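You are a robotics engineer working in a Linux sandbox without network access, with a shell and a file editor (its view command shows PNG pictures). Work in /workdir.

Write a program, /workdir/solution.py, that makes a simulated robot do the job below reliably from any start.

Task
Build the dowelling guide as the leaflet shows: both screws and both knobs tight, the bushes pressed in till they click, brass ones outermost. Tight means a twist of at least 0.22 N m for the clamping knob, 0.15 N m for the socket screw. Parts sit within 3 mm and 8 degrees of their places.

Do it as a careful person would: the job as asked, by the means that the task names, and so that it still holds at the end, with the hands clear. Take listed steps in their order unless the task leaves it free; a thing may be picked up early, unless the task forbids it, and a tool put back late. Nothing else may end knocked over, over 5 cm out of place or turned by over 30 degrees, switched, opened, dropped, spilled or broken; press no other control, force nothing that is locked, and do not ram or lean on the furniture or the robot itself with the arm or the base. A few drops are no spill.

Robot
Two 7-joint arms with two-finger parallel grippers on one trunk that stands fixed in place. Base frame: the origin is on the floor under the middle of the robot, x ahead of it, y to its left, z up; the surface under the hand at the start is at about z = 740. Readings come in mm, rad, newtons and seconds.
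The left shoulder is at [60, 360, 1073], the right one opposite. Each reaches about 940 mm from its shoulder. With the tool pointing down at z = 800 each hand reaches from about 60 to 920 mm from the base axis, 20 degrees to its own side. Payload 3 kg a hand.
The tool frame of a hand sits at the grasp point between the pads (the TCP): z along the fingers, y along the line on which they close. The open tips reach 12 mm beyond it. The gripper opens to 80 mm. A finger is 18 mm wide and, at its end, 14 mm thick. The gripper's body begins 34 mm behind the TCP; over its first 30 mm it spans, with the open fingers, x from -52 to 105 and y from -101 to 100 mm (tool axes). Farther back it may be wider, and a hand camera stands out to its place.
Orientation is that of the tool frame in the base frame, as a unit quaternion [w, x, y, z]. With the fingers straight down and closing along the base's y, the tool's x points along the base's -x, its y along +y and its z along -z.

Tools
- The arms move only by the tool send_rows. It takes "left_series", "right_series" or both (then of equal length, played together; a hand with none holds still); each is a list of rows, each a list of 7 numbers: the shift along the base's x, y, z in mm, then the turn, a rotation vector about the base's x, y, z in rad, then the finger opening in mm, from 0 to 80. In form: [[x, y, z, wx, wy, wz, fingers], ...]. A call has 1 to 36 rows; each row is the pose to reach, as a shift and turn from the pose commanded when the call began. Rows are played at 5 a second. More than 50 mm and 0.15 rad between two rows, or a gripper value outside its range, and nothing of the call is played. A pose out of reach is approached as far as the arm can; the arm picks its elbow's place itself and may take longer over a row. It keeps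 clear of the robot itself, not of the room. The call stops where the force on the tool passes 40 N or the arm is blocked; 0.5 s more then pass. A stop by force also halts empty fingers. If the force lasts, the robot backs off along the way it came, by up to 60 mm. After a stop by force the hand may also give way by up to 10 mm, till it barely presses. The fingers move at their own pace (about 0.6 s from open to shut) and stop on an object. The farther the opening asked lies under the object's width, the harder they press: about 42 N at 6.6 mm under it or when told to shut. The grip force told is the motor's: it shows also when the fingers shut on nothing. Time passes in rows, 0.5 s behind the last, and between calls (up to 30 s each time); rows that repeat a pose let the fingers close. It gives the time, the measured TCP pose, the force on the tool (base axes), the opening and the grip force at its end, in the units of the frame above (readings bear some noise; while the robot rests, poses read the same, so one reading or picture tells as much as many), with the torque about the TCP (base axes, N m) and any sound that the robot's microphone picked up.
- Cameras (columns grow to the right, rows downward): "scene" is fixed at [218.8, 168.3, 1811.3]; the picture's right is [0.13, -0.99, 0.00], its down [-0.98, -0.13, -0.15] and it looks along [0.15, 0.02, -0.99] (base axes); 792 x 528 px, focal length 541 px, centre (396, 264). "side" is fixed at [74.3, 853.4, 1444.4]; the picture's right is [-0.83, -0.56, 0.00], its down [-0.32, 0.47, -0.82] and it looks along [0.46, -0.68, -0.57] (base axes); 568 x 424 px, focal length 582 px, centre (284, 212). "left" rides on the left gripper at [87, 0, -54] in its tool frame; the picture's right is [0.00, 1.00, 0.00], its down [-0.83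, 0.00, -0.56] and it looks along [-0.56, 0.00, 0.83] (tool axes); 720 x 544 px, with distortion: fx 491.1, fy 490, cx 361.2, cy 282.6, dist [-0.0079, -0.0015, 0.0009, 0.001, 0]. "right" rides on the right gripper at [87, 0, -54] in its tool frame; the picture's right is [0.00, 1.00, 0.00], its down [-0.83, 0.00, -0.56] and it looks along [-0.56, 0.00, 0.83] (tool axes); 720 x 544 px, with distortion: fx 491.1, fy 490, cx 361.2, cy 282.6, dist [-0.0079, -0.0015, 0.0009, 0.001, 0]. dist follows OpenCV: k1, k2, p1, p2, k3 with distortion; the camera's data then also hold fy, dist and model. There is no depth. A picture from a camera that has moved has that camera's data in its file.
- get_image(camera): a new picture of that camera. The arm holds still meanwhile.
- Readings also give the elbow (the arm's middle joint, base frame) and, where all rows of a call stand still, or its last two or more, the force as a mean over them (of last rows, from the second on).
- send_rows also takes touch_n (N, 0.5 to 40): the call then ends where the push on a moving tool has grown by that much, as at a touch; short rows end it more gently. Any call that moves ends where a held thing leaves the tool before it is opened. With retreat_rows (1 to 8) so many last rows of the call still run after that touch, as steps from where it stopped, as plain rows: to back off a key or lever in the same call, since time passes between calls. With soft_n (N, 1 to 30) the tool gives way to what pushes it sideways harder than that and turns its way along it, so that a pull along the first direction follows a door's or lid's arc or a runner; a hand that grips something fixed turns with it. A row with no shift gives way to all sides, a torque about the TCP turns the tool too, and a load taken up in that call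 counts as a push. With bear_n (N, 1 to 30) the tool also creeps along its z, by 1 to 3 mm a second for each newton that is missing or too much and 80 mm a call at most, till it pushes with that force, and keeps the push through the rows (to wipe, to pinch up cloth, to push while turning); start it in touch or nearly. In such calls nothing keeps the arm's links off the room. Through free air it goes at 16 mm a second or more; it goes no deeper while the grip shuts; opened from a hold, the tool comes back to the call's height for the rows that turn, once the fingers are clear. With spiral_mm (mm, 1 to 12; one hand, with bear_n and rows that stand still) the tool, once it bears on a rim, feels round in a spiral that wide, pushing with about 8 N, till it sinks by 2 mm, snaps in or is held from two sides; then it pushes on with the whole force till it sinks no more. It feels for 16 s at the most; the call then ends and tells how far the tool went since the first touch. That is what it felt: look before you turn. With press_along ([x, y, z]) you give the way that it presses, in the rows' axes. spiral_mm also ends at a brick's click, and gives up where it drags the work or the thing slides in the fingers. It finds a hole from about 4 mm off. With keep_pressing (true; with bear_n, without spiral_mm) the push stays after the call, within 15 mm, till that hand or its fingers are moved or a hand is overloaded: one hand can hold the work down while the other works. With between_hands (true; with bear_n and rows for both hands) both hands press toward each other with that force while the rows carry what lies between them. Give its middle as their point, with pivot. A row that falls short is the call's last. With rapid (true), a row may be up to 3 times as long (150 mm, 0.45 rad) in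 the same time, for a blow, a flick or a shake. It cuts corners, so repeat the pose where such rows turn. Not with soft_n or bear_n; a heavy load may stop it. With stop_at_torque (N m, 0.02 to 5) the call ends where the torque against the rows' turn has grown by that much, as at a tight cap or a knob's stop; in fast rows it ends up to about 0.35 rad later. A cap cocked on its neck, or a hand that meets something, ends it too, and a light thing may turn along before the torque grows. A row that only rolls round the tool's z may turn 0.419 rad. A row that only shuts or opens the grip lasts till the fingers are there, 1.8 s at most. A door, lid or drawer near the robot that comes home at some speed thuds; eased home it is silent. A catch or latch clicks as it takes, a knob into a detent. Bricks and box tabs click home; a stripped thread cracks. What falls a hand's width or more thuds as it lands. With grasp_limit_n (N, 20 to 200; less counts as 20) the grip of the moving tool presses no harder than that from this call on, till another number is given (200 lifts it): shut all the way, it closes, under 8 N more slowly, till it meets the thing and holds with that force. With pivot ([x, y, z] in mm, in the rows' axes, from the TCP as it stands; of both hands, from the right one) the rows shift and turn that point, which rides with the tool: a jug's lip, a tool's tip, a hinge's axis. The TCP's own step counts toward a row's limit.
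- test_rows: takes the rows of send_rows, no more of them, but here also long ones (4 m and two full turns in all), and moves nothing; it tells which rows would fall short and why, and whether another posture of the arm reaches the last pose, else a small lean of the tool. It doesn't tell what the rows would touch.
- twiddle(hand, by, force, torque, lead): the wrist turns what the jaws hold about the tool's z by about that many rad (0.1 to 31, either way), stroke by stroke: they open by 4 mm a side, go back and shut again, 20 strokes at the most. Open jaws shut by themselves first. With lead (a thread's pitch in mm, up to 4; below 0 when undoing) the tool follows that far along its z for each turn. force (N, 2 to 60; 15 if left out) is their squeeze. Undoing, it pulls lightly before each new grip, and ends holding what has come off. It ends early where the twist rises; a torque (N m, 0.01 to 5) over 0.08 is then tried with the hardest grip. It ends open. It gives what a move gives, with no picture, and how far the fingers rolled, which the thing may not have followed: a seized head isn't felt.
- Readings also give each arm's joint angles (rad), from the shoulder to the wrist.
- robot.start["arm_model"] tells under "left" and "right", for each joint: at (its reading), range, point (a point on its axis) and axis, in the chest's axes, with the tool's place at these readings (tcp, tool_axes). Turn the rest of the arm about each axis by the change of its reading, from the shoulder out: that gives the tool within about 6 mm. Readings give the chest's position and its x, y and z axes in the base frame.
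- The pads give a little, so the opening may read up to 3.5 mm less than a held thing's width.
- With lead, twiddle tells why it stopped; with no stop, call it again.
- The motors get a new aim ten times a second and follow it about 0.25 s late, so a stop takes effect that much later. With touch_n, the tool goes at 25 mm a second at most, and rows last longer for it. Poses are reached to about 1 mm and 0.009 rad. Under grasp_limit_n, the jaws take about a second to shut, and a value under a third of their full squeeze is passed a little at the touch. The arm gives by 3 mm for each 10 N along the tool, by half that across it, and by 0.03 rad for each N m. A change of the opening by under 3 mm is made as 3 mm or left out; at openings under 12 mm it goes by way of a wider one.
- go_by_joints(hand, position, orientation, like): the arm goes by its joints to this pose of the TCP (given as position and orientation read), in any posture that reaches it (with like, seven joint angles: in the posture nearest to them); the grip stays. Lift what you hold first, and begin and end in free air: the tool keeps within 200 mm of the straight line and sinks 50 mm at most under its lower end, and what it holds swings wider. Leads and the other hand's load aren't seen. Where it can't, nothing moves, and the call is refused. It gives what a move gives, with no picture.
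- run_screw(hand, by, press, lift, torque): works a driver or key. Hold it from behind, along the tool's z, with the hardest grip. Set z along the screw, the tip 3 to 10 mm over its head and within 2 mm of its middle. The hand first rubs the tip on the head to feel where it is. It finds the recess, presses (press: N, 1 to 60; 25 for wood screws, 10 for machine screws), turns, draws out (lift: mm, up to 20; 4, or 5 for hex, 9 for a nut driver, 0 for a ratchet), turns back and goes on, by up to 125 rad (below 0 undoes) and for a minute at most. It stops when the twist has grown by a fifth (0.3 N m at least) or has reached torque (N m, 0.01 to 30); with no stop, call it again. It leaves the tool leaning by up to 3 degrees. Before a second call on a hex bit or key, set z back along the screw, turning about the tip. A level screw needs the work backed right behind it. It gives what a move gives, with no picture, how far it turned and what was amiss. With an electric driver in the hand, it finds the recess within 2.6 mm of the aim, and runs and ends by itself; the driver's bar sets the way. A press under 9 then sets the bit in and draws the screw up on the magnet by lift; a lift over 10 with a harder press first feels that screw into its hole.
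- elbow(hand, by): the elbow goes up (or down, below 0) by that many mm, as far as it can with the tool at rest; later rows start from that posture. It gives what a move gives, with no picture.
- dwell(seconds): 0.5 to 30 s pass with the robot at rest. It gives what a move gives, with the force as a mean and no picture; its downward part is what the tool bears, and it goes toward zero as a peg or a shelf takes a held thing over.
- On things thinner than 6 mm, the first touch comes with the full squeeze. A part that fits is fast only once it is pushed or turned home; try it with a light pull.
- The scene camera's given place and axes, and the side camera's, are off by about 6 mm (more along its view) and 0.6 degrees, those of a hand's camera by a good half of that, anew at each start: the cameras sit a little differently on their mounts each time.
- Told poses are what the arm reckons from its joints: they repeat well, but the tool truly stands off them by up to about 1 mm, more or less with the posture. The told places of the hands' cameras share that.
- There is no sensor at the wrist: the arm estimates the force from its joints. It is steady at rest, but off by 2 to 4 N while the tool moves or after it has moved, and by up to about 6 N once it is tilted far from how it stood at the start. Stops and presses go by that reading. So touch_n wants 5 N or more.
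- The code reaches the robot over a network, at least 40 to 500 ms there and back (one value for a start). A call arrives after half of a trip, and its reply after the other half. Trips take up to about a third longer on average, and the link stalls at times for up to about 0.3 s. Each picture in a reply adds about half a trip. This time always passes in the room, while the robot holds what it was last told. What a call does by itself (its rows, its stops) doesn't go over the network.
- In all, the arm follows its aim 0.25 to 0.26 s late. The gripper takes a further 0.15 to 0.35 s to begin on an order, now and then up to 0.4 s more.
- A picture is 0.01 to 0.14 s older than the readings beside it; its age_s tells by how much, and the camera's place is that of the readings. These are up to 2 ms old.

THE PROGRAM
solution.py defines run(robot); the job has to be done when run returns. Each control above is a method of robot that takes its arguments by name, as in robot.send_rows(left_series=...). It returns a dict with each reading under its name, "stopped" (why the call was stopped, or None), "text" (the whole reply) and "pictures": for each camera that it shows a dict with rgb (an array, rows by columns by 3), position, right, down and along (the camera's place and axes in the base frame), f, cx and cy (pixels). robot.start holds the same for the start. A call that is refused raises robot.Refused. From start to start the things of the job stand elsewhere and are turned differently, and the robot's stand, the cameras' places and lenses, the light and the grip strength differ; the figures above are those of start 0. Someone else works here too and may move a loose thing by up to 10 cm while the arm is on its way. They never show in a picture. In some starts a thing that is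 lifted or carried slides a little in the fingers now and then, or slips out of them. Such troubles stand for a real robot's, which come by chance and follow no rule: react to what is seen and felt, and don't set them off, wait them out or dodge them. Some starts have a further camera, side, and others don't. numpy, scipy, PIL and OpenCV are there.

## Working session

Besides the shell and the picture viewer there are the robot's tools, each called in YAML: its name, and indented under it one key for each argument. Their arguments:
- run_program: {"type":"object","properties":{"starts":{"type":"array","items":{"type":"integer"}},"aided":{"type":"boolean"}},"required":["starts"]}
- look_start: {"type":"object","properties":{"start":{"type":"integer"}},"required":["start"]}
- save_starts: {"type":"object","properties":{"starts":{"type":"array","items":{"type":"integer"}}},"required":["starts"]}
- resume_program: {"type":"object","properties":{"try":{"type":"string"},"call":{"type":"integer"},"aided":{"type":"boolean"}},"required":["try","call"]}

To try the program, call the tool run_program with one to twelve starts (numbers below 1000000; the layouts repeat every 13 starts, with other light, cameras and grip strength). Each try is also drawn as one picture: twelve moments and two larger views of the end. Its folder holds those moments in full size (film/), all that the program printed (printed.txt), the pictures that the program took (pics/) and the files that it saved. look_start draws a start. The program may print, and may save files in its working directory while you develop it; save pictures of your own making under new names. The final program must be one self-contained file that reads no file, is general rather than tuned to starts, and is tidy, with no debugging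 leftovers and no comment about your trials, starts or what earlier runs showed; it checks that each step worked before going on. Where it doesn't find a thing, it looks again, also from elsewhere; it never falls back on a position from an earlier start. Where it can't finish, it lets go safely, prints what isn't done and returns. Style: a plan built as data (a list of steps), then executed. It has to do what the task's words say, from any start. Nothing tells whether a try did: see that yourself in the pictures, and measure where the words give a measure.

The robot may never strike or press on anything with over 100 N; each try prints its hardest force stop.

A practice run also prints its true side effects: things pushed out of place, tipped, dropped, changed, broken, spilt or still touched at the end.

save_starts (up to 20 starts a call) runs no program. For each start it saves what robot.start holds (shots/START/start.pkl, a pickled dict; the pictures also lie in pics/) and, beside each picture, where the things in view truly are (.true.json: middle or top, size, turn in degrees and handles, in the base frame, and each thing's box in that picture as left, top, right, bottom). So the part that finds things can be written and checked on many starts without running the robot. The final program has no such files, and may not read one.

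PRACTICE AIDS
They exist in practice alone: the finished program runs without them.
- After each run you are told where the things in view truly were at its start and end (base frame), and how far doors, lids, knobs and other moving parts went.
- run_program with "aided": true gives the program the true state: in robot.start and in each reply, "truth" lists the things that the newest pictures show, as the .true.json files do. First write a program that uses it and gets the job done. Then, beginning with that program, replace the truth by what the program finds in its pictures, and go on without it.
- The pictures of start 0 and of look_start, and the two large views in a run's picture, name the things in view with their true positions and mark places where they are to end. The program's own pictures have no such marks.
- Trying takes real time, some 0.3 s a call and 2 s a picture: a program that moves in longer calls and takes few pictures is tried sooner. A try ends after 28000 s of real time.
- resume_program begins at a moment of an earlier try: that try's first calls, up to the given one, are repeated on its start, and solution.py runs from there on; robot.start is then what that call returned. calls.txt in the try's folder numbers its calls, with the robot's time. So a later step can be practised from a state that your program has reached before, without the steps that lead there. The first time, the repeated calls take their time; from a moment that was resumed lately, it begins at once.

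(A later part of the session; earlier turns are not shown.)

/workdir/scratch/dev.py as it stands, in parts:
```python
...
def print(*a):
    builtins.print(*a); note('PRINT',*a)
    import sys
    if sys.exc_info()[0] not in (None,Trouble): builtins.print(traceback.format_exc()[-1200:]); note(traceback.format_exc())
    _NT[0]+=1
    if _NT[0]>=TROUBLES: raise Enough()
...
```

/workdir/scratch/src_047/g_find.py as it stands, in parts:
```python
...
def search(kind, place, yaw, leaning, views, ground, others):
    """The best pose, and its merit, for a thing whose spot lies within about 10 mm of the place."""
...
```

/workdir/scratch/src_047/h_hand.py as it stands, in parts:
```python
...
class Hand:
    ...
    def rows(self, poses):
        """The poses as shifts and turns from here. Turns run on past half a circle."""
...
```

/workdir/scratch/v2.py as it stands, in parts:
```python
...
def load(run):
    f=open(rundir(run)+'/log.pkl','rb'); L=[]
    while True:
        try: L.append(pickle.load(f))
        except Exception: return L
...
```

```bash
cd /workdir && md5sum solution.py && cat runs/048_start199/printed.txt runs/048_start205/printed.txt && python3 - <<'E'
import glob,json,numpy as np
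for run in ('048_start205','048_start199'):
    f=sorted(glob.glob(f'runs/{run}/pics/*.json'),key=lambda s:int(s.split('/')[-1].split('_')[0]))
    print(run,len(f),list(json.load(open(f[20])).keys()))
    n=[int(s.split('/')[-1].split('_')[0]) for s in f]
    print(' '.join(f"{k}{s.split('_')[-1][0]}" for k,s in zip(n,f)))
E
```

```text
9dc73ab65d6c76fee60ee7a0b2ee1914  solution.py
set a knob on its stud: the knob is no longer where it was
press a steel bush in: the fingers shut to 16.2 mm on the steel bush
The dowelling guide is built.
press a brass bush in: the guide plate is no longer where it was
press a brass bush in: the brass bush slipped out of the right hand
The dowelling guide is built.
048_start205 294 ['position', 'right', 'down', 'along', 'f', 'cx', 'cy', 'fy', 'dist', 'model', 'age_s']
0l 0s 0s 0r 2l 3r 6l 8l 11l 13l 16l 19r 21r 24r 26r 29r 34r 37r 39r 41r 44r 46r 49r 51r 54l 56l 59l 61l 63l 66l 69l 71l 78r 82r 87r 106r 108r 110r 112r 114r 117r 119r 121r 123l 126l 128l 130l 132l 134l 137l 139l 145r 150r 154r 170r 172r 175r 177r 179r 181r 183r 185r 187l 190l 192l 194l 196l 198l 200l 202l 208r 213r 217r 219r 225r 230r 233r 236r 253r 255r 257r 259r 261r 263r 265r 267r 269l 272l 274l 276l 278l 280l 282l 284l 290r 293r 296r 313r 315r 317r 319r 321r 323r 325r 327r 329l 331l 333l 335l 338l 340l 342l 344l 349r 352r 356r 359r 364r 367r 371l 380l 384l 386l 394l 398l 435l 440r 443r 446r 460r 462r 464r 466r 468r 470r 472r 474r 477l 479l 481l 483l 485l 487l 489l 491l 496r 500r 503r 508l 513l 516l 520r 530r 533r 535r 541r 545r 582r 586r 591r 594r 596r 600r 604r 606r 610r 613r 615r 620r 623r 626r 629r 637r 642r 645r 647r 654r 659l 664l 667l 669l 676l 681r 686r 689r 691r 697r 702l 707l 710l 712l 718l 721l 726l 729l 731l 736l 741r 746r 749r 751r 757r 762l 838l 841l 846l 850l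 852l 858l 864r 927r 930r 935r 939r 943r 948r 952r 956l 964l 967l 979r 981r 983r 985r 987r 989r 991r 993r 995l 997l 999l 1001l 1003l 1005l 1007l 1009l 1014r 1022r 1024r 1026r 1028r 1030r 1032r 1034r 1036r 1038l 1040l 1042l 1045l 1047l 1049l 1051l 1053l 1058r 1061r 1064r 1067r 1072r 1075r 1079l 1087l 1091l 1093l 1099l 1108l 1111l 1116l 1119l 1121l 1128l 1137l 1140l 1145l 1148l 1150l 1158l 1170r 1175l 1179l 1183l 1187l 1192l 1202l 1206l 1209l 1215r 1221r 1224r 1228l 1237l 1240l 1242l 1248l 1259r
048_start199 218 ['position', 'right', 'down', 'along', 'f', 'cx', 'cy', 'fy', 'dist', 'model', 'age_s']
0l 0s 0s 0r 2l 3r 6l 8l 10l 13l 15l 18r 20r 22r 25r 28r 33r 35r 38r 40r 42r 44r 47r 49r 51l 54l 56l 58l 61l 63l 65l 67l 74r 80r 83r 85r 91r 96r 101r 105r 110r 117r 130r 133r 137r 141r 149r 152r 156l 165l 169l 171l 177l 183r 221r 226r 229r 232r 248r 250r 252r 254r 256r 258r 260r 262r 264l 266l 268l 271l 273l 275l 277l 279l 285r 288r 291r 294r 299r 311r 314r 317r 321r 328r 331r 335l 345l 348l 350l 356l 361r 398r 402r 408r 411r 413r 417r 421r 423r 427r 430r 432r 437r 440r 446r 449r 451r 458r 463l 468l 471l 473l 481l 485l 490l 493l 495l 501l 505l 511l 514l 516l 521l 524l 529l 532l 534l 539l 544r 550l 553l 556l 560r 562r 564r 566r 568r 570r 572r 574r 576l 578l 580l 582l 585l 587l 589l 591l 596r 599r 602r 605r 610r 613r 615r 622r 629l 704l 709r 714r 717r 719r 726r 729r 803r 808l 813l 816l 818l 825l 836r 841l 846l 849l 851l 857l 868r 874l 878l 882l 886l 895r 897r 899r 901r 903r 905r 907r 909r 911l 913l 915l 917l 919l 921l 923l 925l 929l 933l 937l 941l 946l 949l 953r 962r 966r 968r 974r 983r 986r 990r 994r 998r 1003r 1006r 1008r 1015r 1023r
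```

View /workdir/runs/048_start205/film.png

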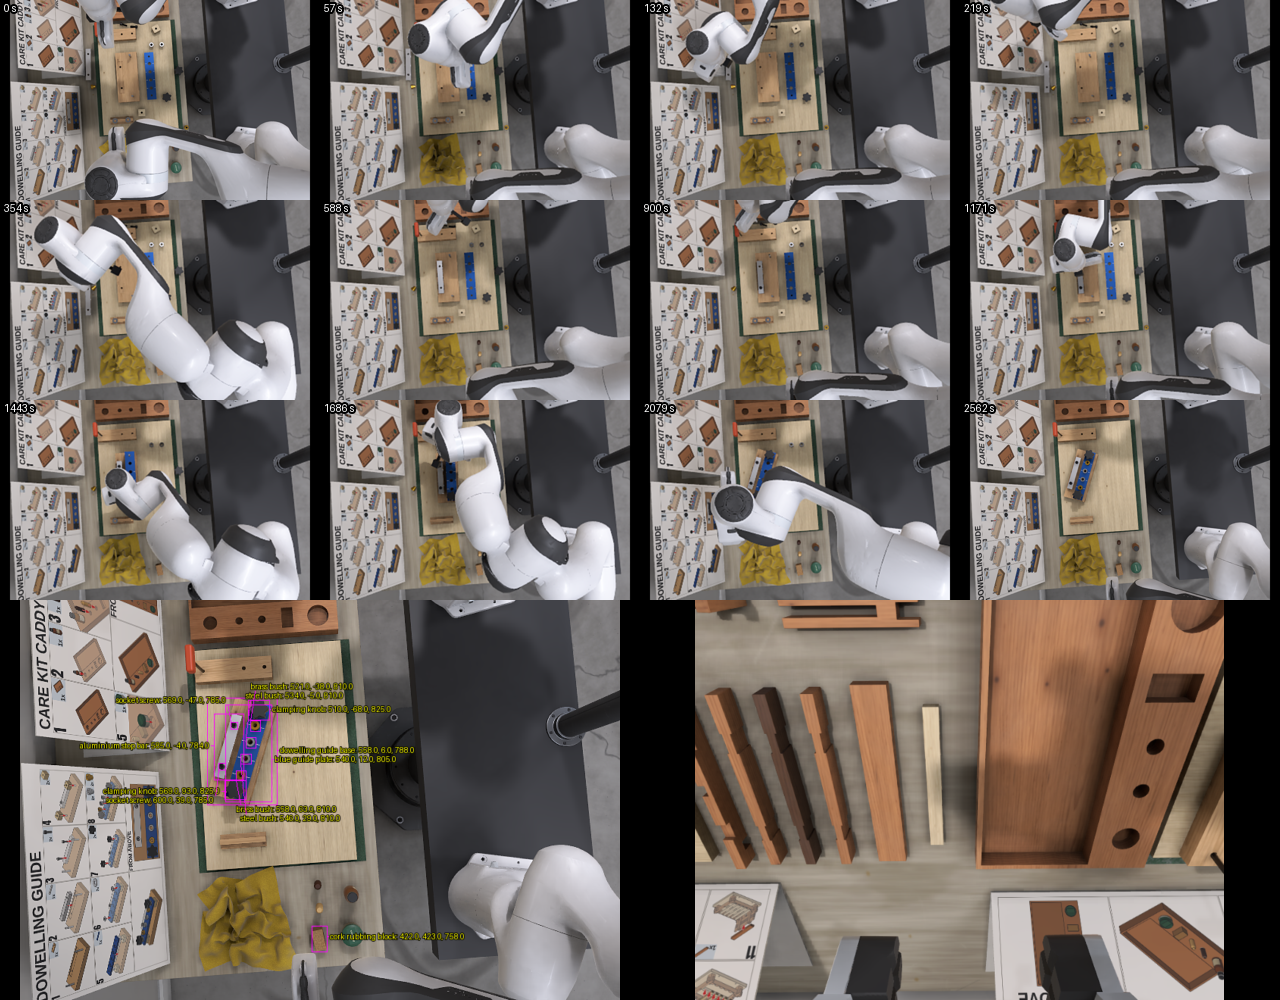

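```bash
cd /workdir && python3 - <<'E'
import glob,cv2,numpy as np
def g(run,n): return glob.glob(f'runs/{run}/pics/{n}_*.png')[0]
pick=[g('048_start205',n) for n in (858,864,927,967)]+[g('048_start199',n) for n in (878,882,886,929)]
ims=[cv2.putText(cv2.resize(cv2.imread(p),(450,340)),p.split('/')[1][-3:]+' '+p.split('/')[-1],(5,20),0,0.6,(0,0,255),2) for p in pick]
cv2.imwrite('scratch/o.png',np.vstack([np.hstack(ims[:4]),np.hstack(ims[4:])]))
E
echo "hardest stops in traced runs:"; grep -h -o -E "force[^']{0,90}" runs/04[0-3]_*/trace.txt runs/038_*/trace.txt | sed -E 's/[0-9]+(\.[0-9]+)?/N/g' | sort | uniq -c | sort -rn | head -5; grep -h "force" runs/043_start173/trace.txt | cut -c1-330 | head -4; awk 'NR>=815 && NR<=850' runs/048_start199/calls.txt | tr '\n' ';'
```

```text
hardest stops in traced runs:
   1174 force on the tool changed by as much as was asked; the commanded pose now lies on the row
    110 force on the tool passed its limit at N N (the readings are from after the stop); the commande
   #74 129.3 send r 3 {'touch_n': 7} p[559.2, -84.7, 793.3] F[1.2, -1.5, 0.1] T-0.09 w21.8 ["stopped in row 3 (right hand): the force on the tool changed by as much as was asked; the commanded pose now lies on the row's line, as far along as the tool got"]
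   #103 204.8 send r 7 {'touch_n': 7} p[408.5, -274.8, 766.0] F[0.3, -1.8, 0.0] T-0.12 w31.4 ["stopped in row 7 (right hand): the force on the tool changed by as much as was asked; the commanded pose now lies on the row's line, as far along as the tool got"]
   #104 205.8 send r 2 {'touch_n': 7} p[408.4, -274.8, 766.0] F[0.6, -1.0, -0.3] T-0.16 w31.4 ["stopped in row 2 (right hand): the force on the tool changed by as much as was asked; the commanded pose now lies on the row's line, as far along as the tool got"]
   #149 303.3 send r 7 {'touch_n': 7} p[559.6, -38.2, 809.8] F[0.3, 0.0, -1.1] T0.08 w12.0 ["stopped in row 7 (right hand): the force on the tool changed by as much as was asked; the commanded pose now lies on the row's line, as far along as the tool got"]
815 1449.1 s test_rows;816 1452.1 s send_rows;817 1452.2 s test_rows;818 1456.2 s send_rows;819 1456.2 s get_image;820 1456.4 s test_rows;821 1457.3 s send_rows;822 1461.1 s send_rows;823 1461.2 s get_image;824 1461.3 s test_rows;825 1462.3 s send_rows;826 1466.1 s send_rows;827 1466.1 s get_image;828 1469.2 s test_rows;829 1470.2 s send_rows;830 1476.4 s send_rows;831 1476.4 s get_image;832 1477.7 s send_rows;833 1479.8 s send_rows;834 1480.9 s send_rows;835 1481.7 s send_rows;836 1481.8 s test_rows;837 1486.9 s send_rows;838 1491.6 s go_by_joints;839 1494.2 s send_rows;840 1494.2 s get_image;841 1495.5 s send_rows;842 1495.5 s get_image;843 1497.7 s send_rows;844 1497.8 s get_image;845 1499.0 s send_rows;846 1499.1 s get_image;847 1501.1 s send_rows;848 1501.1 s get_image;849 1502.3 s send_rows;850 1502.4 s get_image;
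```

View /workdir/scratch/o.png

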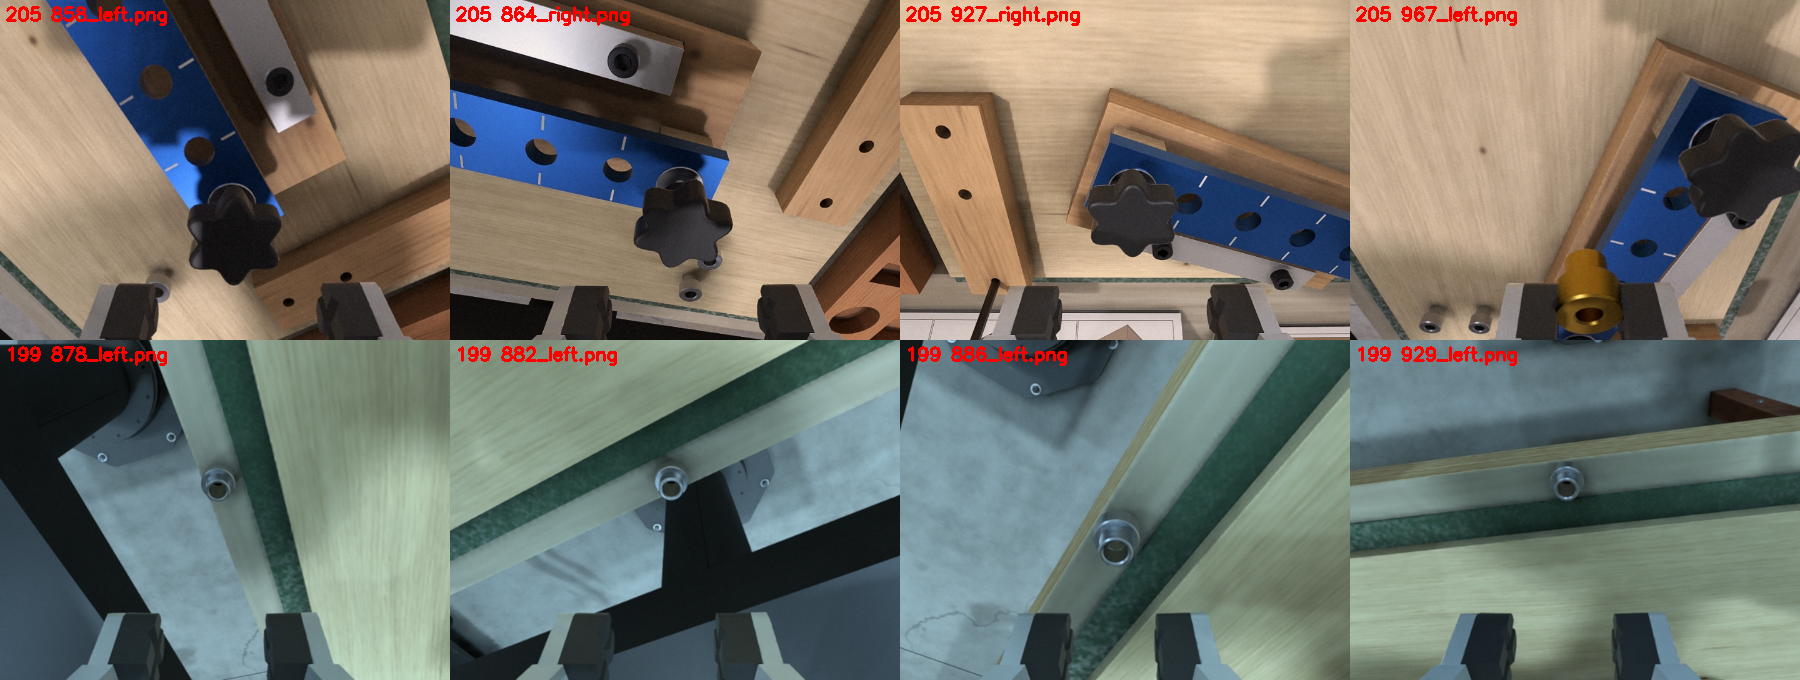

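```bash
cd /workdir && python3 - <<'E'
import glob,re,collections
C=collections.Counter(); hard=[]
for f in sorted(glob.glob('runs/0[2-4]*/trace.txt')):
    step=''; prev=[]
    for l in open(f):
        if l.startswith('STEP'): step=l.strip()[:45]
        m=re.search(r'passed its limit at ([\d.]+) N',l)
        if m:
            v=float(m.group(1)); rows=re.search(r'send \w (\d+)',l); C[(step.split(' call')[0][8:19].strip(),rows and rows.group(1),int(v//5*5))]+=1
            if v>52: hard.append((f.split('/')[1],step,l.strip()[:150],v))
for k,v in sorted(C.items(),key=str): print(k,v)
for h in hard[-12:]: print(h)
E
echo; python3 - <<'E'
# calls of start 199 from the first bush on, with their durations
L=[l.split() for l in open('/workdir/runs/048_start199/calls.txt')]
t=[float(l[1]) for l in L]
print(' '.join(f"{l[0]}:{l[3][0] if l[3]!='go_by_joints' else 'J'}{t[i]-t[i-1]:.1f}" for i,l in enumerate(L) if i>=755))
E
```

```text
('et a socket', '1', 40) 1
('et a socket', '13', 40) 1
('et a socket', '7', 40) 4
('et a socket', '8', 40) 5
('press a bra', '1', 40) 1
('press a bra', '12', 40) 61
('press a bra', '12', 45) 27
('press a bra', '28', 40) 3
('press a bra', '4', 50) 1
('press a bra', '6', 45) 1
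('press a bra', '7', 40) 1
('press a ste', '1', 40) 1
('press a ste', '12', 40) 47
('press a ste', '12', 45) 43
('press a ste', '12', 50) 2
('press a ste', '12', 55) 1
('press a ste', '12', 60) 1
('press a ste', '4', 40) 1
('put a space', '1', 40) 2
('put a space', '12', 40) 1
('rop guide p', '7', 40) 1
('rop guide p', '7', 45) 1
('rop hex key', '7', 40) 2
('rop washer', '7', 40) 2
('rop washer', '8', 40) 2
('tighten a k', '12', 40) 1
('tighten a k', '19', 40) 1
('tighten a k', '8', 50) 1
('tighten a k', '9', 40) 1
('tighten a k', '9', 50) 1
('tighten a k', None, 40) 3
('tighten a k', None, 50) 2
('tighten a k', None, 55) 1
('026_start51', 'STEP 15 tighten a knob call 490 t 959.0 real ', "#535 1061.4 go_b r 0  p[559.6, -214.3, 841.1] F[1.2, -0.1, -6.4] T-0.01 w40.6 ['stopped (right hand): the force on the tool passed its limit at 55 N (", 55.0)
('032_start83', 'STEP 20 press a steel bush in call 922 t 1576', "#983 1661.9 send l 12  p[508.6, 97.4, 832.0] F[0.6, 1.0, 0.0] T0.05 w0.0 ['heard: snap', 'stopped in row 10 (left hand): the force on the tool passed ", 55.0)
('032_start83', 'STEP 21 press a brass bush in call 987 t 1665', "#1081 1794.0 send l 4  p[524.8, 128.9, 831.8] F[1.3, 1.0, 4.1] T0.06 w0.6 ['stopped in row 4 (left hand): the force on the tool passed its limit at 53", 53.0)
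('038_start121', 'STEP 19 press a steel bush in call 847 t 1549', "#875 1592.5 send r 12  p[521.4, -107.8, 832.4] F[-0.3, -0.3, 2.0] T0.22 w1.1 ['heard: snap', 'stopped in row 6 (right hand): the force on the tool pas", 64.0)

756:s1.2 757:s2.2 758:s1.1 759:s2.0 760:g0.1 761:t0.4 762:s1.9 763:g0.1 764:s2.0 765:g0.0 766:s1.2 767:s1.5 768:s1.3 769:s1.2 770:s1.6 771:g0.0 772:t0.4 773:s3.5 774:t0.1 775:s3.8 776:s1.4 777:s1.0 778:s2.5 779:s1.2 780:s1.1 781:s1.6 782:g0.1 783:t3.2 784:s3.1 785:t0.2 786:s4.9 787:g0.1 788:s1.4 789:s2.1 790:s1.2 791:s2.8 792:g0.0 793:t0.3 794:s2.6 795:g0.0 796:s2.0 797:g0.0 798:s1.2 799:s1.2 800:s1.4 801:s1.0 802:s1.5 803:g0.1 804:t0.4 805:s3.7 806:t0.1 807:s3.6 808:s1.5 809:s1.0 810:s2.5 811:s1.2 812:s1.1 813:s1.6 814:g0.0 815:t4.1 816:s3.0 817:t0.1 818:s4.0 819:g0.0 820:t0.2 821:s0.9 822:s3.8 823:g0.1 824:t0.1 825:s1.0 826:s3.8 827:g0.0 828:t3.1 829:s1.0 830:s6.2 831:g0.0 832:s1.3 833:s2.1 834:s1.1 835:s0.8 836:t0.1 837:s5.1 838:J4.7 839:s2.6 840:g0.0 841:s1.3 842:g0.0 843:s2.2 844:g0.1 845:s1.2 846:g0.1 847:s2.0 848:g0.0 849:s1.2 850:g0.1 851:s2.0 852:g0.1 853:s1.2 854:g0.0 855:s3.6 856:g0.1 857:s1.3 858:g0.1 859:s2.6 860:g0.1 861:s1.2 862:g0.0 863:s2.0 864:g0.1 865:s1.2 866:g0.1 867:s1.8 868:g0.1 869:s1.2 870:g0.0 871:t5.0 872:s2.3 873:g0.1 874:t0.2 875:s0.9 876:s3.8 877:g0.1 878:t0.1 879:s1.0 880:s3.8 881:g0.0 882:t3.1 883:s0.9 884:s5.4 885:g0.0 886:s1.3 887:s1.9 888:s1.4 889:s2.8 890:g0.1 891:t0.4 892:s4.9 893:g0.1 894:t0.2 895:s6.3 896:s2.2 897:g0.1 898:s1.6 899:s2.0 900:s1.5 901:s1.2 902:s2.4 903:t0.1 904:s4.8 905:J2.3 906:g0.1 907:t0.3 908:s7.7 909:s2.2 910:g0.1 911:s1.9 912:g0.1 913:s1.2 914:s1.6 915:s1.1 916:s1.2 917:s1.5 918:g0.1 919:t0.4 920:s2.6 921:s1.3 922:s1.0 923:s1.2 924:s1.1 925:s1.6 926:g0.1 927:t1.1 928:s3.9 929:g0.1 930:t0.1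 931:s1.0 932:s4.6 933:g0.1 934:t0.1 935:s1.0 936:s3.5 937:g0.1 938:t0.9 939:s1.0 940:s3.1 941:g0.1 942:s1.3 943:s2.1 944:s1.2 945:s2.0 946:g0.1 947:t0.3 948:s3.1 949:g0.1 950:s2.0 951:g0.0 952:s1.0 953:s1.4 954:s1.1 955:s1.6 956:s1.6 957:s1.0 958:g0.0 959:t0.4 960:s2.0 961:s1.3 962:s1.1 963:s1.2 964:s1.3 965:s1.6 966:g0.1 967:t0.3 968:s3.1
```

```bash
cd /workdir && cat > solution.py <<'E'
def run(robot):
    print("\n".join(l[:300] for l in robot.start["text"].split("\n") if "joint" not in l and "chest" not in l and "elbow" not in l))
E
```

```text
(no output)
```

resume_program:
  try: "048_start199"
  call: 778
  aided: true

```text
start 199: the program ran to its end; ended at 1394 s after 0 calls; force stops 3, the hardest at 77 N; side effects: dowel bush1 is still touched; picture: runs/049_start199/film.png
truly, at the start (base frame, mm): dowelling guide base middle [531.0, -85.0, 788.0], turned -90.0 degrees; aluminium stop bar middle [641.0, -48.0, 761.0], turned 54.0 degrees; blue guide plate middle [432.0, -85.0, 757.0], turned -90.0 degrees; spacer block middle [341.0, 48.0, 763.0], turned 158.0 degrees; wide washer middle [542.0, 100.0, 767.0], turned -90.0 degrees; spacer block middle [359.0, -190.0, 763.0], turned -10.0 degrees; wide washer middle [598.0, 100.0, 767.0], turned -90.0 degrees; clamping knob middle [405.0, 146.0, 765.0], turned 76.0 degrees; socket screw middle [672.0, -143.0, 748.0], turned -99.0 degrees; clamping knob middle [342.0, -247.0, 765.0], turned -117.0 degrees; socket screw middle [542.0, -231.0, 757.0], turned -30.0 degrees; brass bush middle [604.0, 51.0, 762.0], turned -111.0 degrees; steel bush middle [290.0, -77.0, 750.0], turned -14.0 degrees; steel bush middle [334.0, -147.0, 762.0], turned -95.0 degrees; brass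 bush middle [665.0, -208.0, 753.0], turned -107.0 degrees; t-handle hex key middle [632.0, -275.0, 810.0], turned -90.0 degrees
truly, at the end (base frame, mm): dowelling guide base middle [532.0, -86.0, 788.0], turned -91.0 degrees; aluminium stop bar middle [560.0, -87.0, 784.0], turned 89.0 degrees; blue guide plate middle [512.0, -86.0, 805.0], turned -91.0 degrees; spacer block middle [514.0, 0.0, 789.0], turned 178.0 degrees; wide washer middle [514.0, 0.0, 811.0], turned -145.0 degrees; spacer block middle [511.0, -172.0, 789.0], turned -1.0 degrees; wide washer middle [511.0, -171.0, 811.0], turned -149.0 degrees; clamping knob middle [514.0, 0.0, 825.0], turned 82.0 degrees; socket screw middle [561.0, -41.0, 785.0], turned -115.0 degrees; clamping knob middle [511.0, -172.0, 825.0], turned -150.0 degrees; socket screw middle [560.0, -133.0, 785.0], turned -110.0 degrees; brass bush middle [513.0, -32.0, 810.0], turned -100.0 degrees; steel bush middle [290.0, -77.0, 750.0], turned -14.0 degrees; steel bush middle [335.0, -147.0, 762.0], turned -95.0 degrees; brass bush middle [665.0, -208.0, 753.0], turned -107.0 degrees; parts board middle [491.0, -85.0, 747.0], turned -90.0 degrees
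t: 1394.0
left_position: [439.0, 471.1, 1039.6]
left_orientation: [0.0, -0.001, 1.0, 0.001]
left_force: [0.2, 2.4, -1.2]
left_torque: [-0.14, -0.24, -0.06]
left_grip_width: 31.8
left_finger_force: 0.2
right_position: [515.0, -37.6, 832.7]
right_orientation: [-0.001, 0.707, -0.707, 0.0]
right_force: [1.1, -0.1, 1.3]
right_torque: [0.12, 0.23, 0.08]
right_grip_width: 9.9
right_finger_force: 0.1
heard: snap
stops so far: 3, the hardest at 77 N
stopped in row 10 (right hand): the force on the tool passed its limit at 44 N (the readings are from after the stop); the commanded pose is now the measured one
```

```bash
cd /workdir && cp scratch/sol_047.py solution.py
```

```text
(no output)
```

```bash
cd /workdir && md5sum solution.py && python3 - <<'E'
L=[l.split() for l in open('/workdir/runs/048_start199/calls.txt')]
t=[float(l[1]) for l in L]; K={'send_rows':'s','get_image':'G','test_rows':'T','go_by_joints':'J','run_screw':'SCREW'}
out=[]
for i,l in enumerate(L):
    if 56<=i<440: out.append((f"\n{l[0]}| " if i%20==16 else '')+f"{K[l[3]]}{'' if l[3] in('get_image','test_rows') else round(t[i]-t[i-1],1)}")
print(' '.join(out))
E
echo; python3 - <<'E'
import glob,re
for f in sorted(glob.glob('/workdir/runs/0[3-4]*/trace.txt')):
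    L=open(f).read().split('\n'); step=''
    for i,l in enumerate(L):
        if l.startswith('STEP'): step=l[:30]
        if 'passed its limit' in l and 'press a' not in step and 'drop' not in step:
            print(f.split('/')[3],step,'|',l.strip()[:105],re.search(r'row \d+|$',l).group(),re.search(r'limit at \d+',l).group())
E
```

```text
9dc73ab65d6c76fee60ee7a0b2ee1914  solution.py

57| G T s2.8 T s4.2 G s1.2 s2.0 s1.1 s2.0 G T s2.6 G s2.5 G s1.1 s1.3 s1.4 s1.6 
77| G T s1.2 s3.2 G T s0.9 s3.8 G T s0.9 s3.8 G T s1.0 s3.2 G s1.3 s2.4 s1.6 
97| s2.0 s1.0 G T s4.4 s1.9 s1.2 s1.2 s1.5 T s1.4 s4.9 G T s3.5 G T s3.5 G T 
117| s5.4 G s1.3 s2.2 s1.2 s0.7 s1.0 s2.0 G T s3.1 G T s4.4 s2.2 G s1.5 s2.0 s1.0 s1.1 
137| s2.4 T s4.2 G T s6.2 G s2.4 G s1.2 s2.2 s0.9 s1.6 s1.6 G T s3.7 T s6.4 G 
157| s1.5 s2.0 s1.6 s3.1 s1.0 s3.2 s1.8 s3.2 s1.1 s3.2 s2.0 s3.2 s1.1 s3.2 s1.6 s3.1 s1.2 s3.2 s1.8 s3.1 
177| s1.0 s3.2 s1.5 s3.2 s1.2 s3.1 s1.8 s3.6 s1.2 s3.2 s1.5 s1.9 s1.1 s1.6 G T s1.0 s1.8 G T 
197| s3.6 G T s3.6 G T s2.3 T s5.4 s1.3 s3.4 s1.0 s0.9 s1.7 s2.0 T s5.2 s2.9 G s1.2 
217| G s2.6 G s1.2 G s2.4 G s1.2 G s2.0 G s1.2 G s4.4 G s1.2 G s2.5 G s1.9 
237| G s2.4 G s1.2 G s2.1 G s1.4 G T s2.5 T s5.2 G T s3.6 G T s3.6 G 
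257| T s6.0 G s1.2 s2.2 s0.9 s2.1 G T s6.2 s1.9 s1.0 s1.1 s1.6 T s1.5 s5.2 G T s3.6 
277| G T s3.6 G T s5.5 G s1.3 s2.1 s1.1 s0.8 s1.1 s2.0 G T s3.0 G T s4.2 s2.2 
297| G s1.4 s2.0 s1.0 s0.9 s2.4 T s4.2 J2.2 G T s6.2 G s2.3 G s1.0 s1.9 s1.0 s1.1 s1.7 
317| G T s4.3 T s6.2 G s1.4 s2.0 s1.7 s3.2 s1.0 s3.2 s1.5 s3.2 s1.2 s3.1 s1.6 s3.2 s0.9 s3.2 
337| s1.6 s3.1 s1.0 s3.2 s1.6 s3.1 s1.4 s3.2 s1.8 s3.2 s1.1 s3.2 s1.6 s3.6 s1.2 s3.2 s1.6 s2.7 s1.2 s1.6 
357| G T s1.0 s1.8 G s1.3 s2.2 s1.3 s2.0 G T s2.7 G s2.2 G s1.2 SCREW21.3 s1.7 G T 
377| s3.0 G s2.2 G s1.2 SCREW17.9 s1.8 G T s2.8 G s2.7 G s1.2 s2.0 s1.0 s1.5 G T s4.0 
397| G s1.2 s2.0 s1.7 s2.6 G T s2.3 G s1.7 G s1.1 s3.1 s0.9 s1.6 s1.7 s0.9 G T s3.8 
417| T s5.2 G s1.3 s1.9 s1.8 s2.4 G T s2.2 G s1.6 G s1.1 s3.1 s1.0 s1.6 s1.5 s1.0 G 
437| T s1.1 s2.6 G

037_start111 STEP 4 set a socket screw in t | #214 470.4 send l 7 {'touch_n': 7} p[456.8, 255.1, 765.3] F[-0.1, -1.0, 1.2] T-0.12 w12.0 ['stopped in ro row 7 limit at 40
037_start114 STEP 2 set a socket screw in t | #228 458.3 send r 1  p[464.6, -208.2, 774.0] F[1.1, 1.5, 0.8] T-0.12 w6.5 ['stopped in row 1 (right hand) row 1 limit at 40
037_start114 STEP 10 put a spacer on its st | #511 1036.2 send l 12 {'touch_n': 7} p[510.1, -68.8, 824.6] F[0.9, 0.5, -1.9] T0.0 w29.8 ['stopped in row row 6 limit at 40
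038_start120 STEP 2 set a socket screw in t | #156 318.3 send r 7 {'touch_n': 7} p[381.0, -33.6, 764.4] F[0.1, 1.4, 0.0] T-0.11 w10.6 ['stopped in row  row 7 limit at 40
040_start134 STEP 4 set a socket screw in t | #401 711.0 send r 8 {'touch_n': 7} p[690.7, -132.7, 754.9] F[-0.9, -0.5, 0.1] T0.17 w12.9 ['stopped in ro row 8 limit at 40
040_start140 STEP 4 set a socket screw in t | #363 889.6 send l 8 {'touch_n': 7} p[411.1, 212.7, 764.4] F[-0.8, 1.3, 2.4] T0.18 w19.8 ['stopped in row  row 8 limit at 40
040_start141 STEP 4 set a socket screw in t | #244 534.7 send l 8 {'touch_n': 7} p[396.5, 236.3, 764.5] F[1.0, -0.4, 0.8] T0.01 w19.9 ['stopped in row  row 8 limit at 40
040_start142 STEP 10 put a spacer on its st | #314 580.8 send l 1  p[409.6, -278.6, 767.8] F[1.4, 0.1, 0.9] T0.08 w29.8 ['stopped in row 1 (left hand): row 1 limit at 40
041_start146 STEP 2 set a socket screw in t | #125 301.2 send r 8 {'touch_n': 7} p[380.9, -58.9, 765.0] F[0.0, 0.4, 1.9] T-0.01 w19.6 ['stopped in row  row 8 limit at 40
041_start146 STEP 4 set a socket screw in t | #208 490.2 send l 13 {'touch_n': 6} p[650.3, 137.1, 765.2] F[1.8, 0.7, 3.0] T0.06 w0.0 ['stopped in row 1 row 13 limit at 40
041_start148 STEP 4 set a socket screw in t | #211 464.1 send l 8 {'touch_n': 7} p[385.6, 218.0, 764.2] F[-0.8, -0.4, 1.8] T0.04 w19.8 ['stopped in row row 8 limit at 40
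041_start148 STEP 4 set a socket screw in t | #378 819.5 send l 7 {'touch_n': 7} p[390.1, 204.1, 767.0] F[0.1, 2.6, 0.7] T0.07 w12.2 ['stopped in row 7 row 7 limit at 40
041_start149 STEP 4 set a socket screw in t | #270 484.7 send l 7 {'touch_n': 7} p[405.7, 115.6, 764.6] F[1.8, 0.5, -0.3] T0.07 w11.9 ['stopped in row  row 7 limit at 40
```

```bash
cd /workdir && md5sum solution.py scratch/sol_047.py && python3 -m py_compile solution.py && wc -l solution.py && grep -nE "truth|open\(|pickle|imwrite|\.save\(|np\.load" solution.py | head; ls -d */ | head -30; ls -d */047* */048* 2>/dev/null
```

```text
9dc73ab65d6c76fee60ee7a0b2ee1914  solution.py
9dc73ab65d6c76fee60ee7a0b2ee1914  scratch/sol_047.py
2219 solution.py
__pycache__/
pics/
runs/
scratch/
shots/
src/
start0/
runs/047_start180
runs/047_start184
runs/047_start185
runs/047_start186
runs/047_start188
runs/047_start189
runs/047_start191
runs/047_start192
runs/048_start181
runs/048_start182
runs/048_start183
runs/048_start187
runs/048_start190
runs/048_start198
runs/048_start199
runs/048_start205
```

```bash
cd /workdir && for d in $(find . -maxdepth 2 -type d \( -name '047_*' -o -name '048_*' \) | sort); do echo "== $d"; cat $d/printed.txt | cut -c1-200 | head -40; done
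```

```text
== ./runs/047_start180
set a socket screw in the bar: the socket screw slipped out of the right hand
The dowelling guide is built.
== ./runs/047_start184
The dowelling guide is built.
== ./runs/047_start185
set a knob on its stud: the fingers shut to 40.5 mm on the knob
press a brass bush in: the brass bush slipped out of the right hand
The dowelling guide is built.
== ./runs/047_start186
set a socket screw in the bar: the right hand did not get to its place: stopped in row 7 (left hand): the held thing left the tool; the commanded pose is now the measured one
set a socket screw in the bar: the socket screw slipped out of the left hand
press a brass bush in: the brass bush slipped out of the left hand
press a brass bush in: the brass bush slipped out of the right hand
The dowelling guide is built.
== ./runs/047_start188
The dowelling guide is built.
== ./runs/047_start189
put a spacer on its stud: the spacer slipped out of the left hand
set a knob on its stud: the knob is no longer where it was
The dowelling guide is built.
== ./runs/047_start191
The dowelling guide is built.
== ./runs/047_start192
lay the stop bar in the recess: the stop bar does not sit in its place
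The dowelling guide is built.
== ./runs/048_start181
The dowelling guide is built.
== ./runs/048_start182
The dowelling guide is built.
== ./runs/048_start183
put a spacer on its stud: the spacer does not sit in its place
The dowelling guide is built.
== ./runs/048_start187
The dowelling guide is built.
== ./runs/048_start190
The dowelling guide is built.
== ./runs/048_start198
set a socket screw in the bar: the socket screw slipped out of the right hand
set a knob on its stud: the knob does not sit in the fingers as it should
The dowelling guide is built.
== ./runs/048_start199
set a knob on its stud: the knob is no longer where it was
press a steel bush in: the fingers shut to 16.2 mm on the steel bush
The dowelling guide is built.
== ./runs/048_start205
press a brass bush in: the guide plate is no longer where it was
press a brass bush in: the brass bush slipped out of the right hand
The dowelling guide is built.
```

```bash
cd /workdir && ls runs/048_start199 && ls runs | tail -8 && sed -n '1,320p' runs/048_start199/calls.txt | cut -c1-110 | awk '{printf "%s | ", $0; if (NR%3==0) print ""}' | head -120; ls scratch | grep -i probe
```

```text
calls.txt
film
film.png
pics
printed.txt
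solution.py
048_start182
048_start183
048_start187
048_start190
048_start198
048_start199
048_start205
049_start199
1 2.0 s send_rows | 2 2.1 s get_image | 3 2.2 s get_image | 
4 6.5 s send_rows | 5 6.5 s get_image | 6 9.3 s send_rows | 
7 9.5 s get_image | 8 11.3 s send_rows | 9 11.4 s get_image | 
10 14.6 s send_rows | 11 14.7 s get_image | 12 17.5 s send_rows | 
13 17.6 s get_image | 14 24.1 s send_rows | 15 24.2 s get_image | 
16 27.2 s send_rows | 17 27.3 s get_image | 18 29.1 s send_rows | 
19 29.2 s get_image | 20 32.4 s send_rows | 21 32.5 s get_image | 
22 35.3 s send_rows | 23 35.4 s get_image | 24 36.8 s test_rows | 
25 42.0 s send_rows | 26 44.8 s send_rows | 27 44.9 s get_image | 
28 46.1 s send_rows | 29 46.3 s get_image | 30 48.3 s send_rows | 
31 48.4 s get_image | 32 49.6 s send_rows | 33 49.7 s get_image | 
34 51.5 s send_rows | 35 51.6 s get_image | 36 52.8 s send_rows | 
37 53.0 s get_image | 38 54.8 s send_rows | 39 54.8 s get_image | 
40 56.0 s send_rows | 41 56.1 s get_image | 42 59.5 s send_rows | 
43 59.6 s get_image | 44 60.8 s send_rows | 45 60.9 s get_image | 
46 62.7 s send_rows | 47 62.8 s get_image | 48 64.0 s send_rows | 
49 64.1 s get_image | 50 65.9 s send_rows | 51 66.0 s get_image | 
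52 67.2 s send_rows | 53 67.3 s get_image | 54 69.1 s send_rows | 
55 69.2 s get_image | 56 70.4 s send_rows | 57 70.5 s get_image | 
58 99.6 s test_rows | 59 102.4 s send_rows | 60 102.5 s test_rows | 
61 106.7 s send_rows | 62 106.8 s get_image | 63 108.0 s send_rows | 
64 110.0 s send_rows | 65 111.1 s send_rows | 66 113.1 s send_rows | 
67 113.2 s get_image | 68 113.5 s test_rows | 69 116.1 s send_rows | 
70 116.1 s get_image | 71 118.6 s send_rows | 72 118.7 s get_image | 
73 119.8 s send_rows | 74 121.1 s send_rows | 75 122.5 s send_rows | 
76 124.1 s send_rows | 77 124.1 s get_image | 78 137.3 s test_rows | 
79 138.5 s send_rows | 80 141.7 s send_rows | 81 141.8 s get_image | 
82 142.0 s test_rows | 83 142.9 s send_rows | 84 146.7 s send_rows | 
85 146.8 s get_image | 86 147.0 s test_rows | 87 147.9 s send_rows | 
88 151.7 s send_rows | 89 151.8 s get_image | 90 163.2 s test_rows | 
91 164.2 s send_rows | 92 167.4 s send_rows | 93 167.4 s get_image | 
94 168.7 s send_rows | 95 171.1 s send_rows | 96 172.7 s send_rows | 
97 174.7 s send_rows | 98 175.7 s send_rows | 99 175.8 s get_image | 
100 190.1 s test_rows | 101 194.5 s send_rows | 102 196.4 s send_rows | 
103 197.6 s send_rows | 104 198.8 s send_rows | 105 200.3 s send_rows | 
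106 214.7 s test_rows | 107 216.1 s send_rows | 108 221.0 s send_rows | 
109 221.1 s get_image | 110 221.3 s test_rows | 111 224.8 s send_rows | 
112 225.0 s get_image | 113 225.2 s test_rows | 114 228.7 s send_rows | 
115 228.8 s get_image | 116 249.7 s test_rows | 117 255.1 s send_rows | 
118 255.1 s get_image | 119 256.4 s send_rows | 120 258.6 s send_rows | 
121 259.8 s send_rows | 122 260.5 s send_rows | 123 261.5 s send_rows | 
124 263.5 s send_rows | 125 263.6 s get_image | 126 264.1 s test_rows | 
127 267.2 s send_rows | 128 267.2 s get_image | 129 267.4 s test_rows | 
130 271.8 s send_rows | 131 274.0 s send_rows | 132 274.0 s get_image | 
133 275.5 s send_rows | 134 277.5 s send_rows | 135 278.5 s send_rows | 
136 279.6 s send_rows | 137 282.0 s send_rows | 138 282.1 s test_rows | 
139 286.3 s send_rows | 140 286.4 s get_image | 141 286.8 s test_rows | 
142 293.0 s send_rows | 143 293.0 s get_image | 144 295.4 s send_rows | 
145 295.5 s get_image | 146 296.7 s send_rows | 147 298.9 s send_rows | 
148 299.8 s send_rows | 149 301.4 s send_rows | 150 303.0 s send_rows | 
151 303.1 s get_image | 152 303.4 s test_rows | 153 307.1 s send_rows | 
154 307.3 s test_rows | 155 313.7 s send_rows | 156 313.7 s get_image | 
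157 315.2 s send_rows | 158 317.2 s send_rows | 159 318.8 s send_rows | 
160 321.9 s send_rows | 161 322.9 s send_rows | 162 326.1 s send_rows | 
163 327.9 s send_rows | 164 331.1 s send_rows | 165 332.2 s send_rows | 
166 335.4 s send_rows | 167 337.4 s send_rows | 168 340.6 s send_rows | 
169 341.7 s send_rows | 170 344.9 s send_rows | 171 346.5 s send_rows | 
172 349.6 s send_rows | 173 350.8 s send_rows | 174 354.0 s send_rows | 
175 355.8 s send_rows | 176 358.9 s send_rows | 177 359.9 s send_rows | 
178 363.1 s send_rows | 179 364.6 s send_rows | 180 367.8 s send_rows | 
181 369.0 s send_rows | 182 372.1 s send_rows | 183 373.9 s send_rows | 
184 377.5 s send_rows | 185 378.7 s send_rows | 186 381.9 s send_rows | 
187 383.4 s send_rows | 188 385.3 s send_rows | 189 386.4 s send_rows | 
190 388.0 s send_rows | 191 388.1 s get_image | 192 392.0 s test_rows | 
193 393.0 s send_rows | 194 394.8 s send_rows | 195 394.8 s get_image | 
196 395.0 s test_rows | 197 398.6 s send_rows | 198 398.6 s get_image | 
199 398.8 s test_rows | 200 402.4 s send_rows | 201 402.5 s get_image | 
202 425.3 s test_rows | 203 427.6 s send_rows | 204 427.8 s test_rows | 
205 433.2 s send_rows | 206 434.5 s send_rows | 207 437.9 s send_rows | 
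208 438.9 s send_rows | 209 439.8 s send_rows | 210 441.5 s send_rows | 
211 443.5 s send_rows | 212 443.6 s test_rows | 213 448.8 s send_rows | 
214 451.7 s send_rows | 215 451.8 s get_image | 216 453.0 s send_rows | 
217 453.1 s get_image | 218 455.7 s send_rows | 219 455.8 s get_image | 
220 457.0 s send_rows | 221 457.1 s get_image | 222 459.5 s send_rows | 
223 459.6 s get_image | 224 460.8 s send_rows | 225 460.9 s get_image | 
226 462.9 s send_rows | 227 463.0 s get_image | 228 464.2 s send_rows | 
229 464.2 s get_image | 230 468.6 s send_rows | 231 468.7 s get_image | 
232 469.9 s send_rows | 233 469.9 s get_image | 234 472.4 s send_rows | 
235 472.5 s get_image | 236 474.4 s send_rows | 237 474.5 s get_image | 
238 476.9 s send_rows | 239 477.0 s get_image | 240 478.2 s send_rows | 
241 478.3 s get_image | 242 480.4 s send_rows | 243 480.5 s get_image | 
244 481.9 s send_rows | 245 482.0 s get_image | 246 489.9 s test_rows | 
247 492.4 s send_rows | 248 492.6 s test_rows | 249 497.8 s send_rows | 
250 497.8 s get_image | 251 498.0 s test_rows | 252 501.6 s send_rows | 
253 501.6 s get_image | 254 501.8 s test_rows | 255 505.4 s send_rows | 
256 505.5 s get_image | 257 509.3 s test_rows | 258 515.3 s send_rows | 
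259 515.4 s get_image | 260 516.6 s send_rows | 261 518.8 s send_rows | 
262 519.7 s send_rows | 263 521.8 s send_rows | 264 521.8 s get_image | 
265 532.4 s test_rows | 266 538.6 s send_rows | 267 540.5 s send_rows | 
268 541.5 s send_rows | 269 542.6 s send_rows | 270 544.2 s send_rows | 
271 556.3 s test_rows | 272 557.8 s send_rows | 273 563.0 s send_rows | 
274 563.0 s get_image | 275 563.2 s test_rows | 276 566.8 s send_rows | 
277 566.9 s get_image | 278 567.0 s test_rows | 279 570.6 s send_rows | 
280 570.7 s get_image | 281 587.1 s test_rows | 282 592.6 s send_rows | 
283 592.7 s get_image | 284 594.0 s send_rows | 285 596.1 s send_rows | 
286 597.2 s send_rows | 287 598.0 s send_rows | 288 599.1 s send_rows | 
289 601.1 s send_rows | 290 601.2 s get_image | 291 601.7 s test_rows | 
292 604.7 s send_rows | 293 604.8 s get_image | 294 604.9 s test_rows | 
295 609.1 s send_rows | 296 611.3 s send_rows | 297 611.4 s get_image | 
298 612.8 s send_rows | 299 614.8 s send_rows | 300 615.8 s send_rows | 
301 616.7 s send_rows | 302 619.1 s send_rows | 303 619.2 s test_rows | 
304 623.4 s send_rows | 305 625.6 s go_by_joints | 306 625.7 s get_image | 
307 626.0 s test_rows | 308 632.2 s send_rows | 309 632.3 s get_image | 
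310 634.6 s send_rows | 311 634.7 s get_image | 312 635.7 s send_rows | 
313 637.6 s send_rows | 314 638.6 s send_rows | 315 639.7 s send_rows | 
316 641.4 s send_rows | 317 641.4 s get_image | 318 641.8 s test_rows | 
319 646.1 s send_rows | 320 646.2 s test_rows | 
```

```bash
cd /workdir && cat > scratch/probe_text.py <<'EOF'
def run(robot):
    print(robot.start["text"][:1500])
EOF
cp scratch/probe_text.py solution.py && cat solution.py
```

```text
def run(robot):
    print(robot.start["text"][:1500])
```

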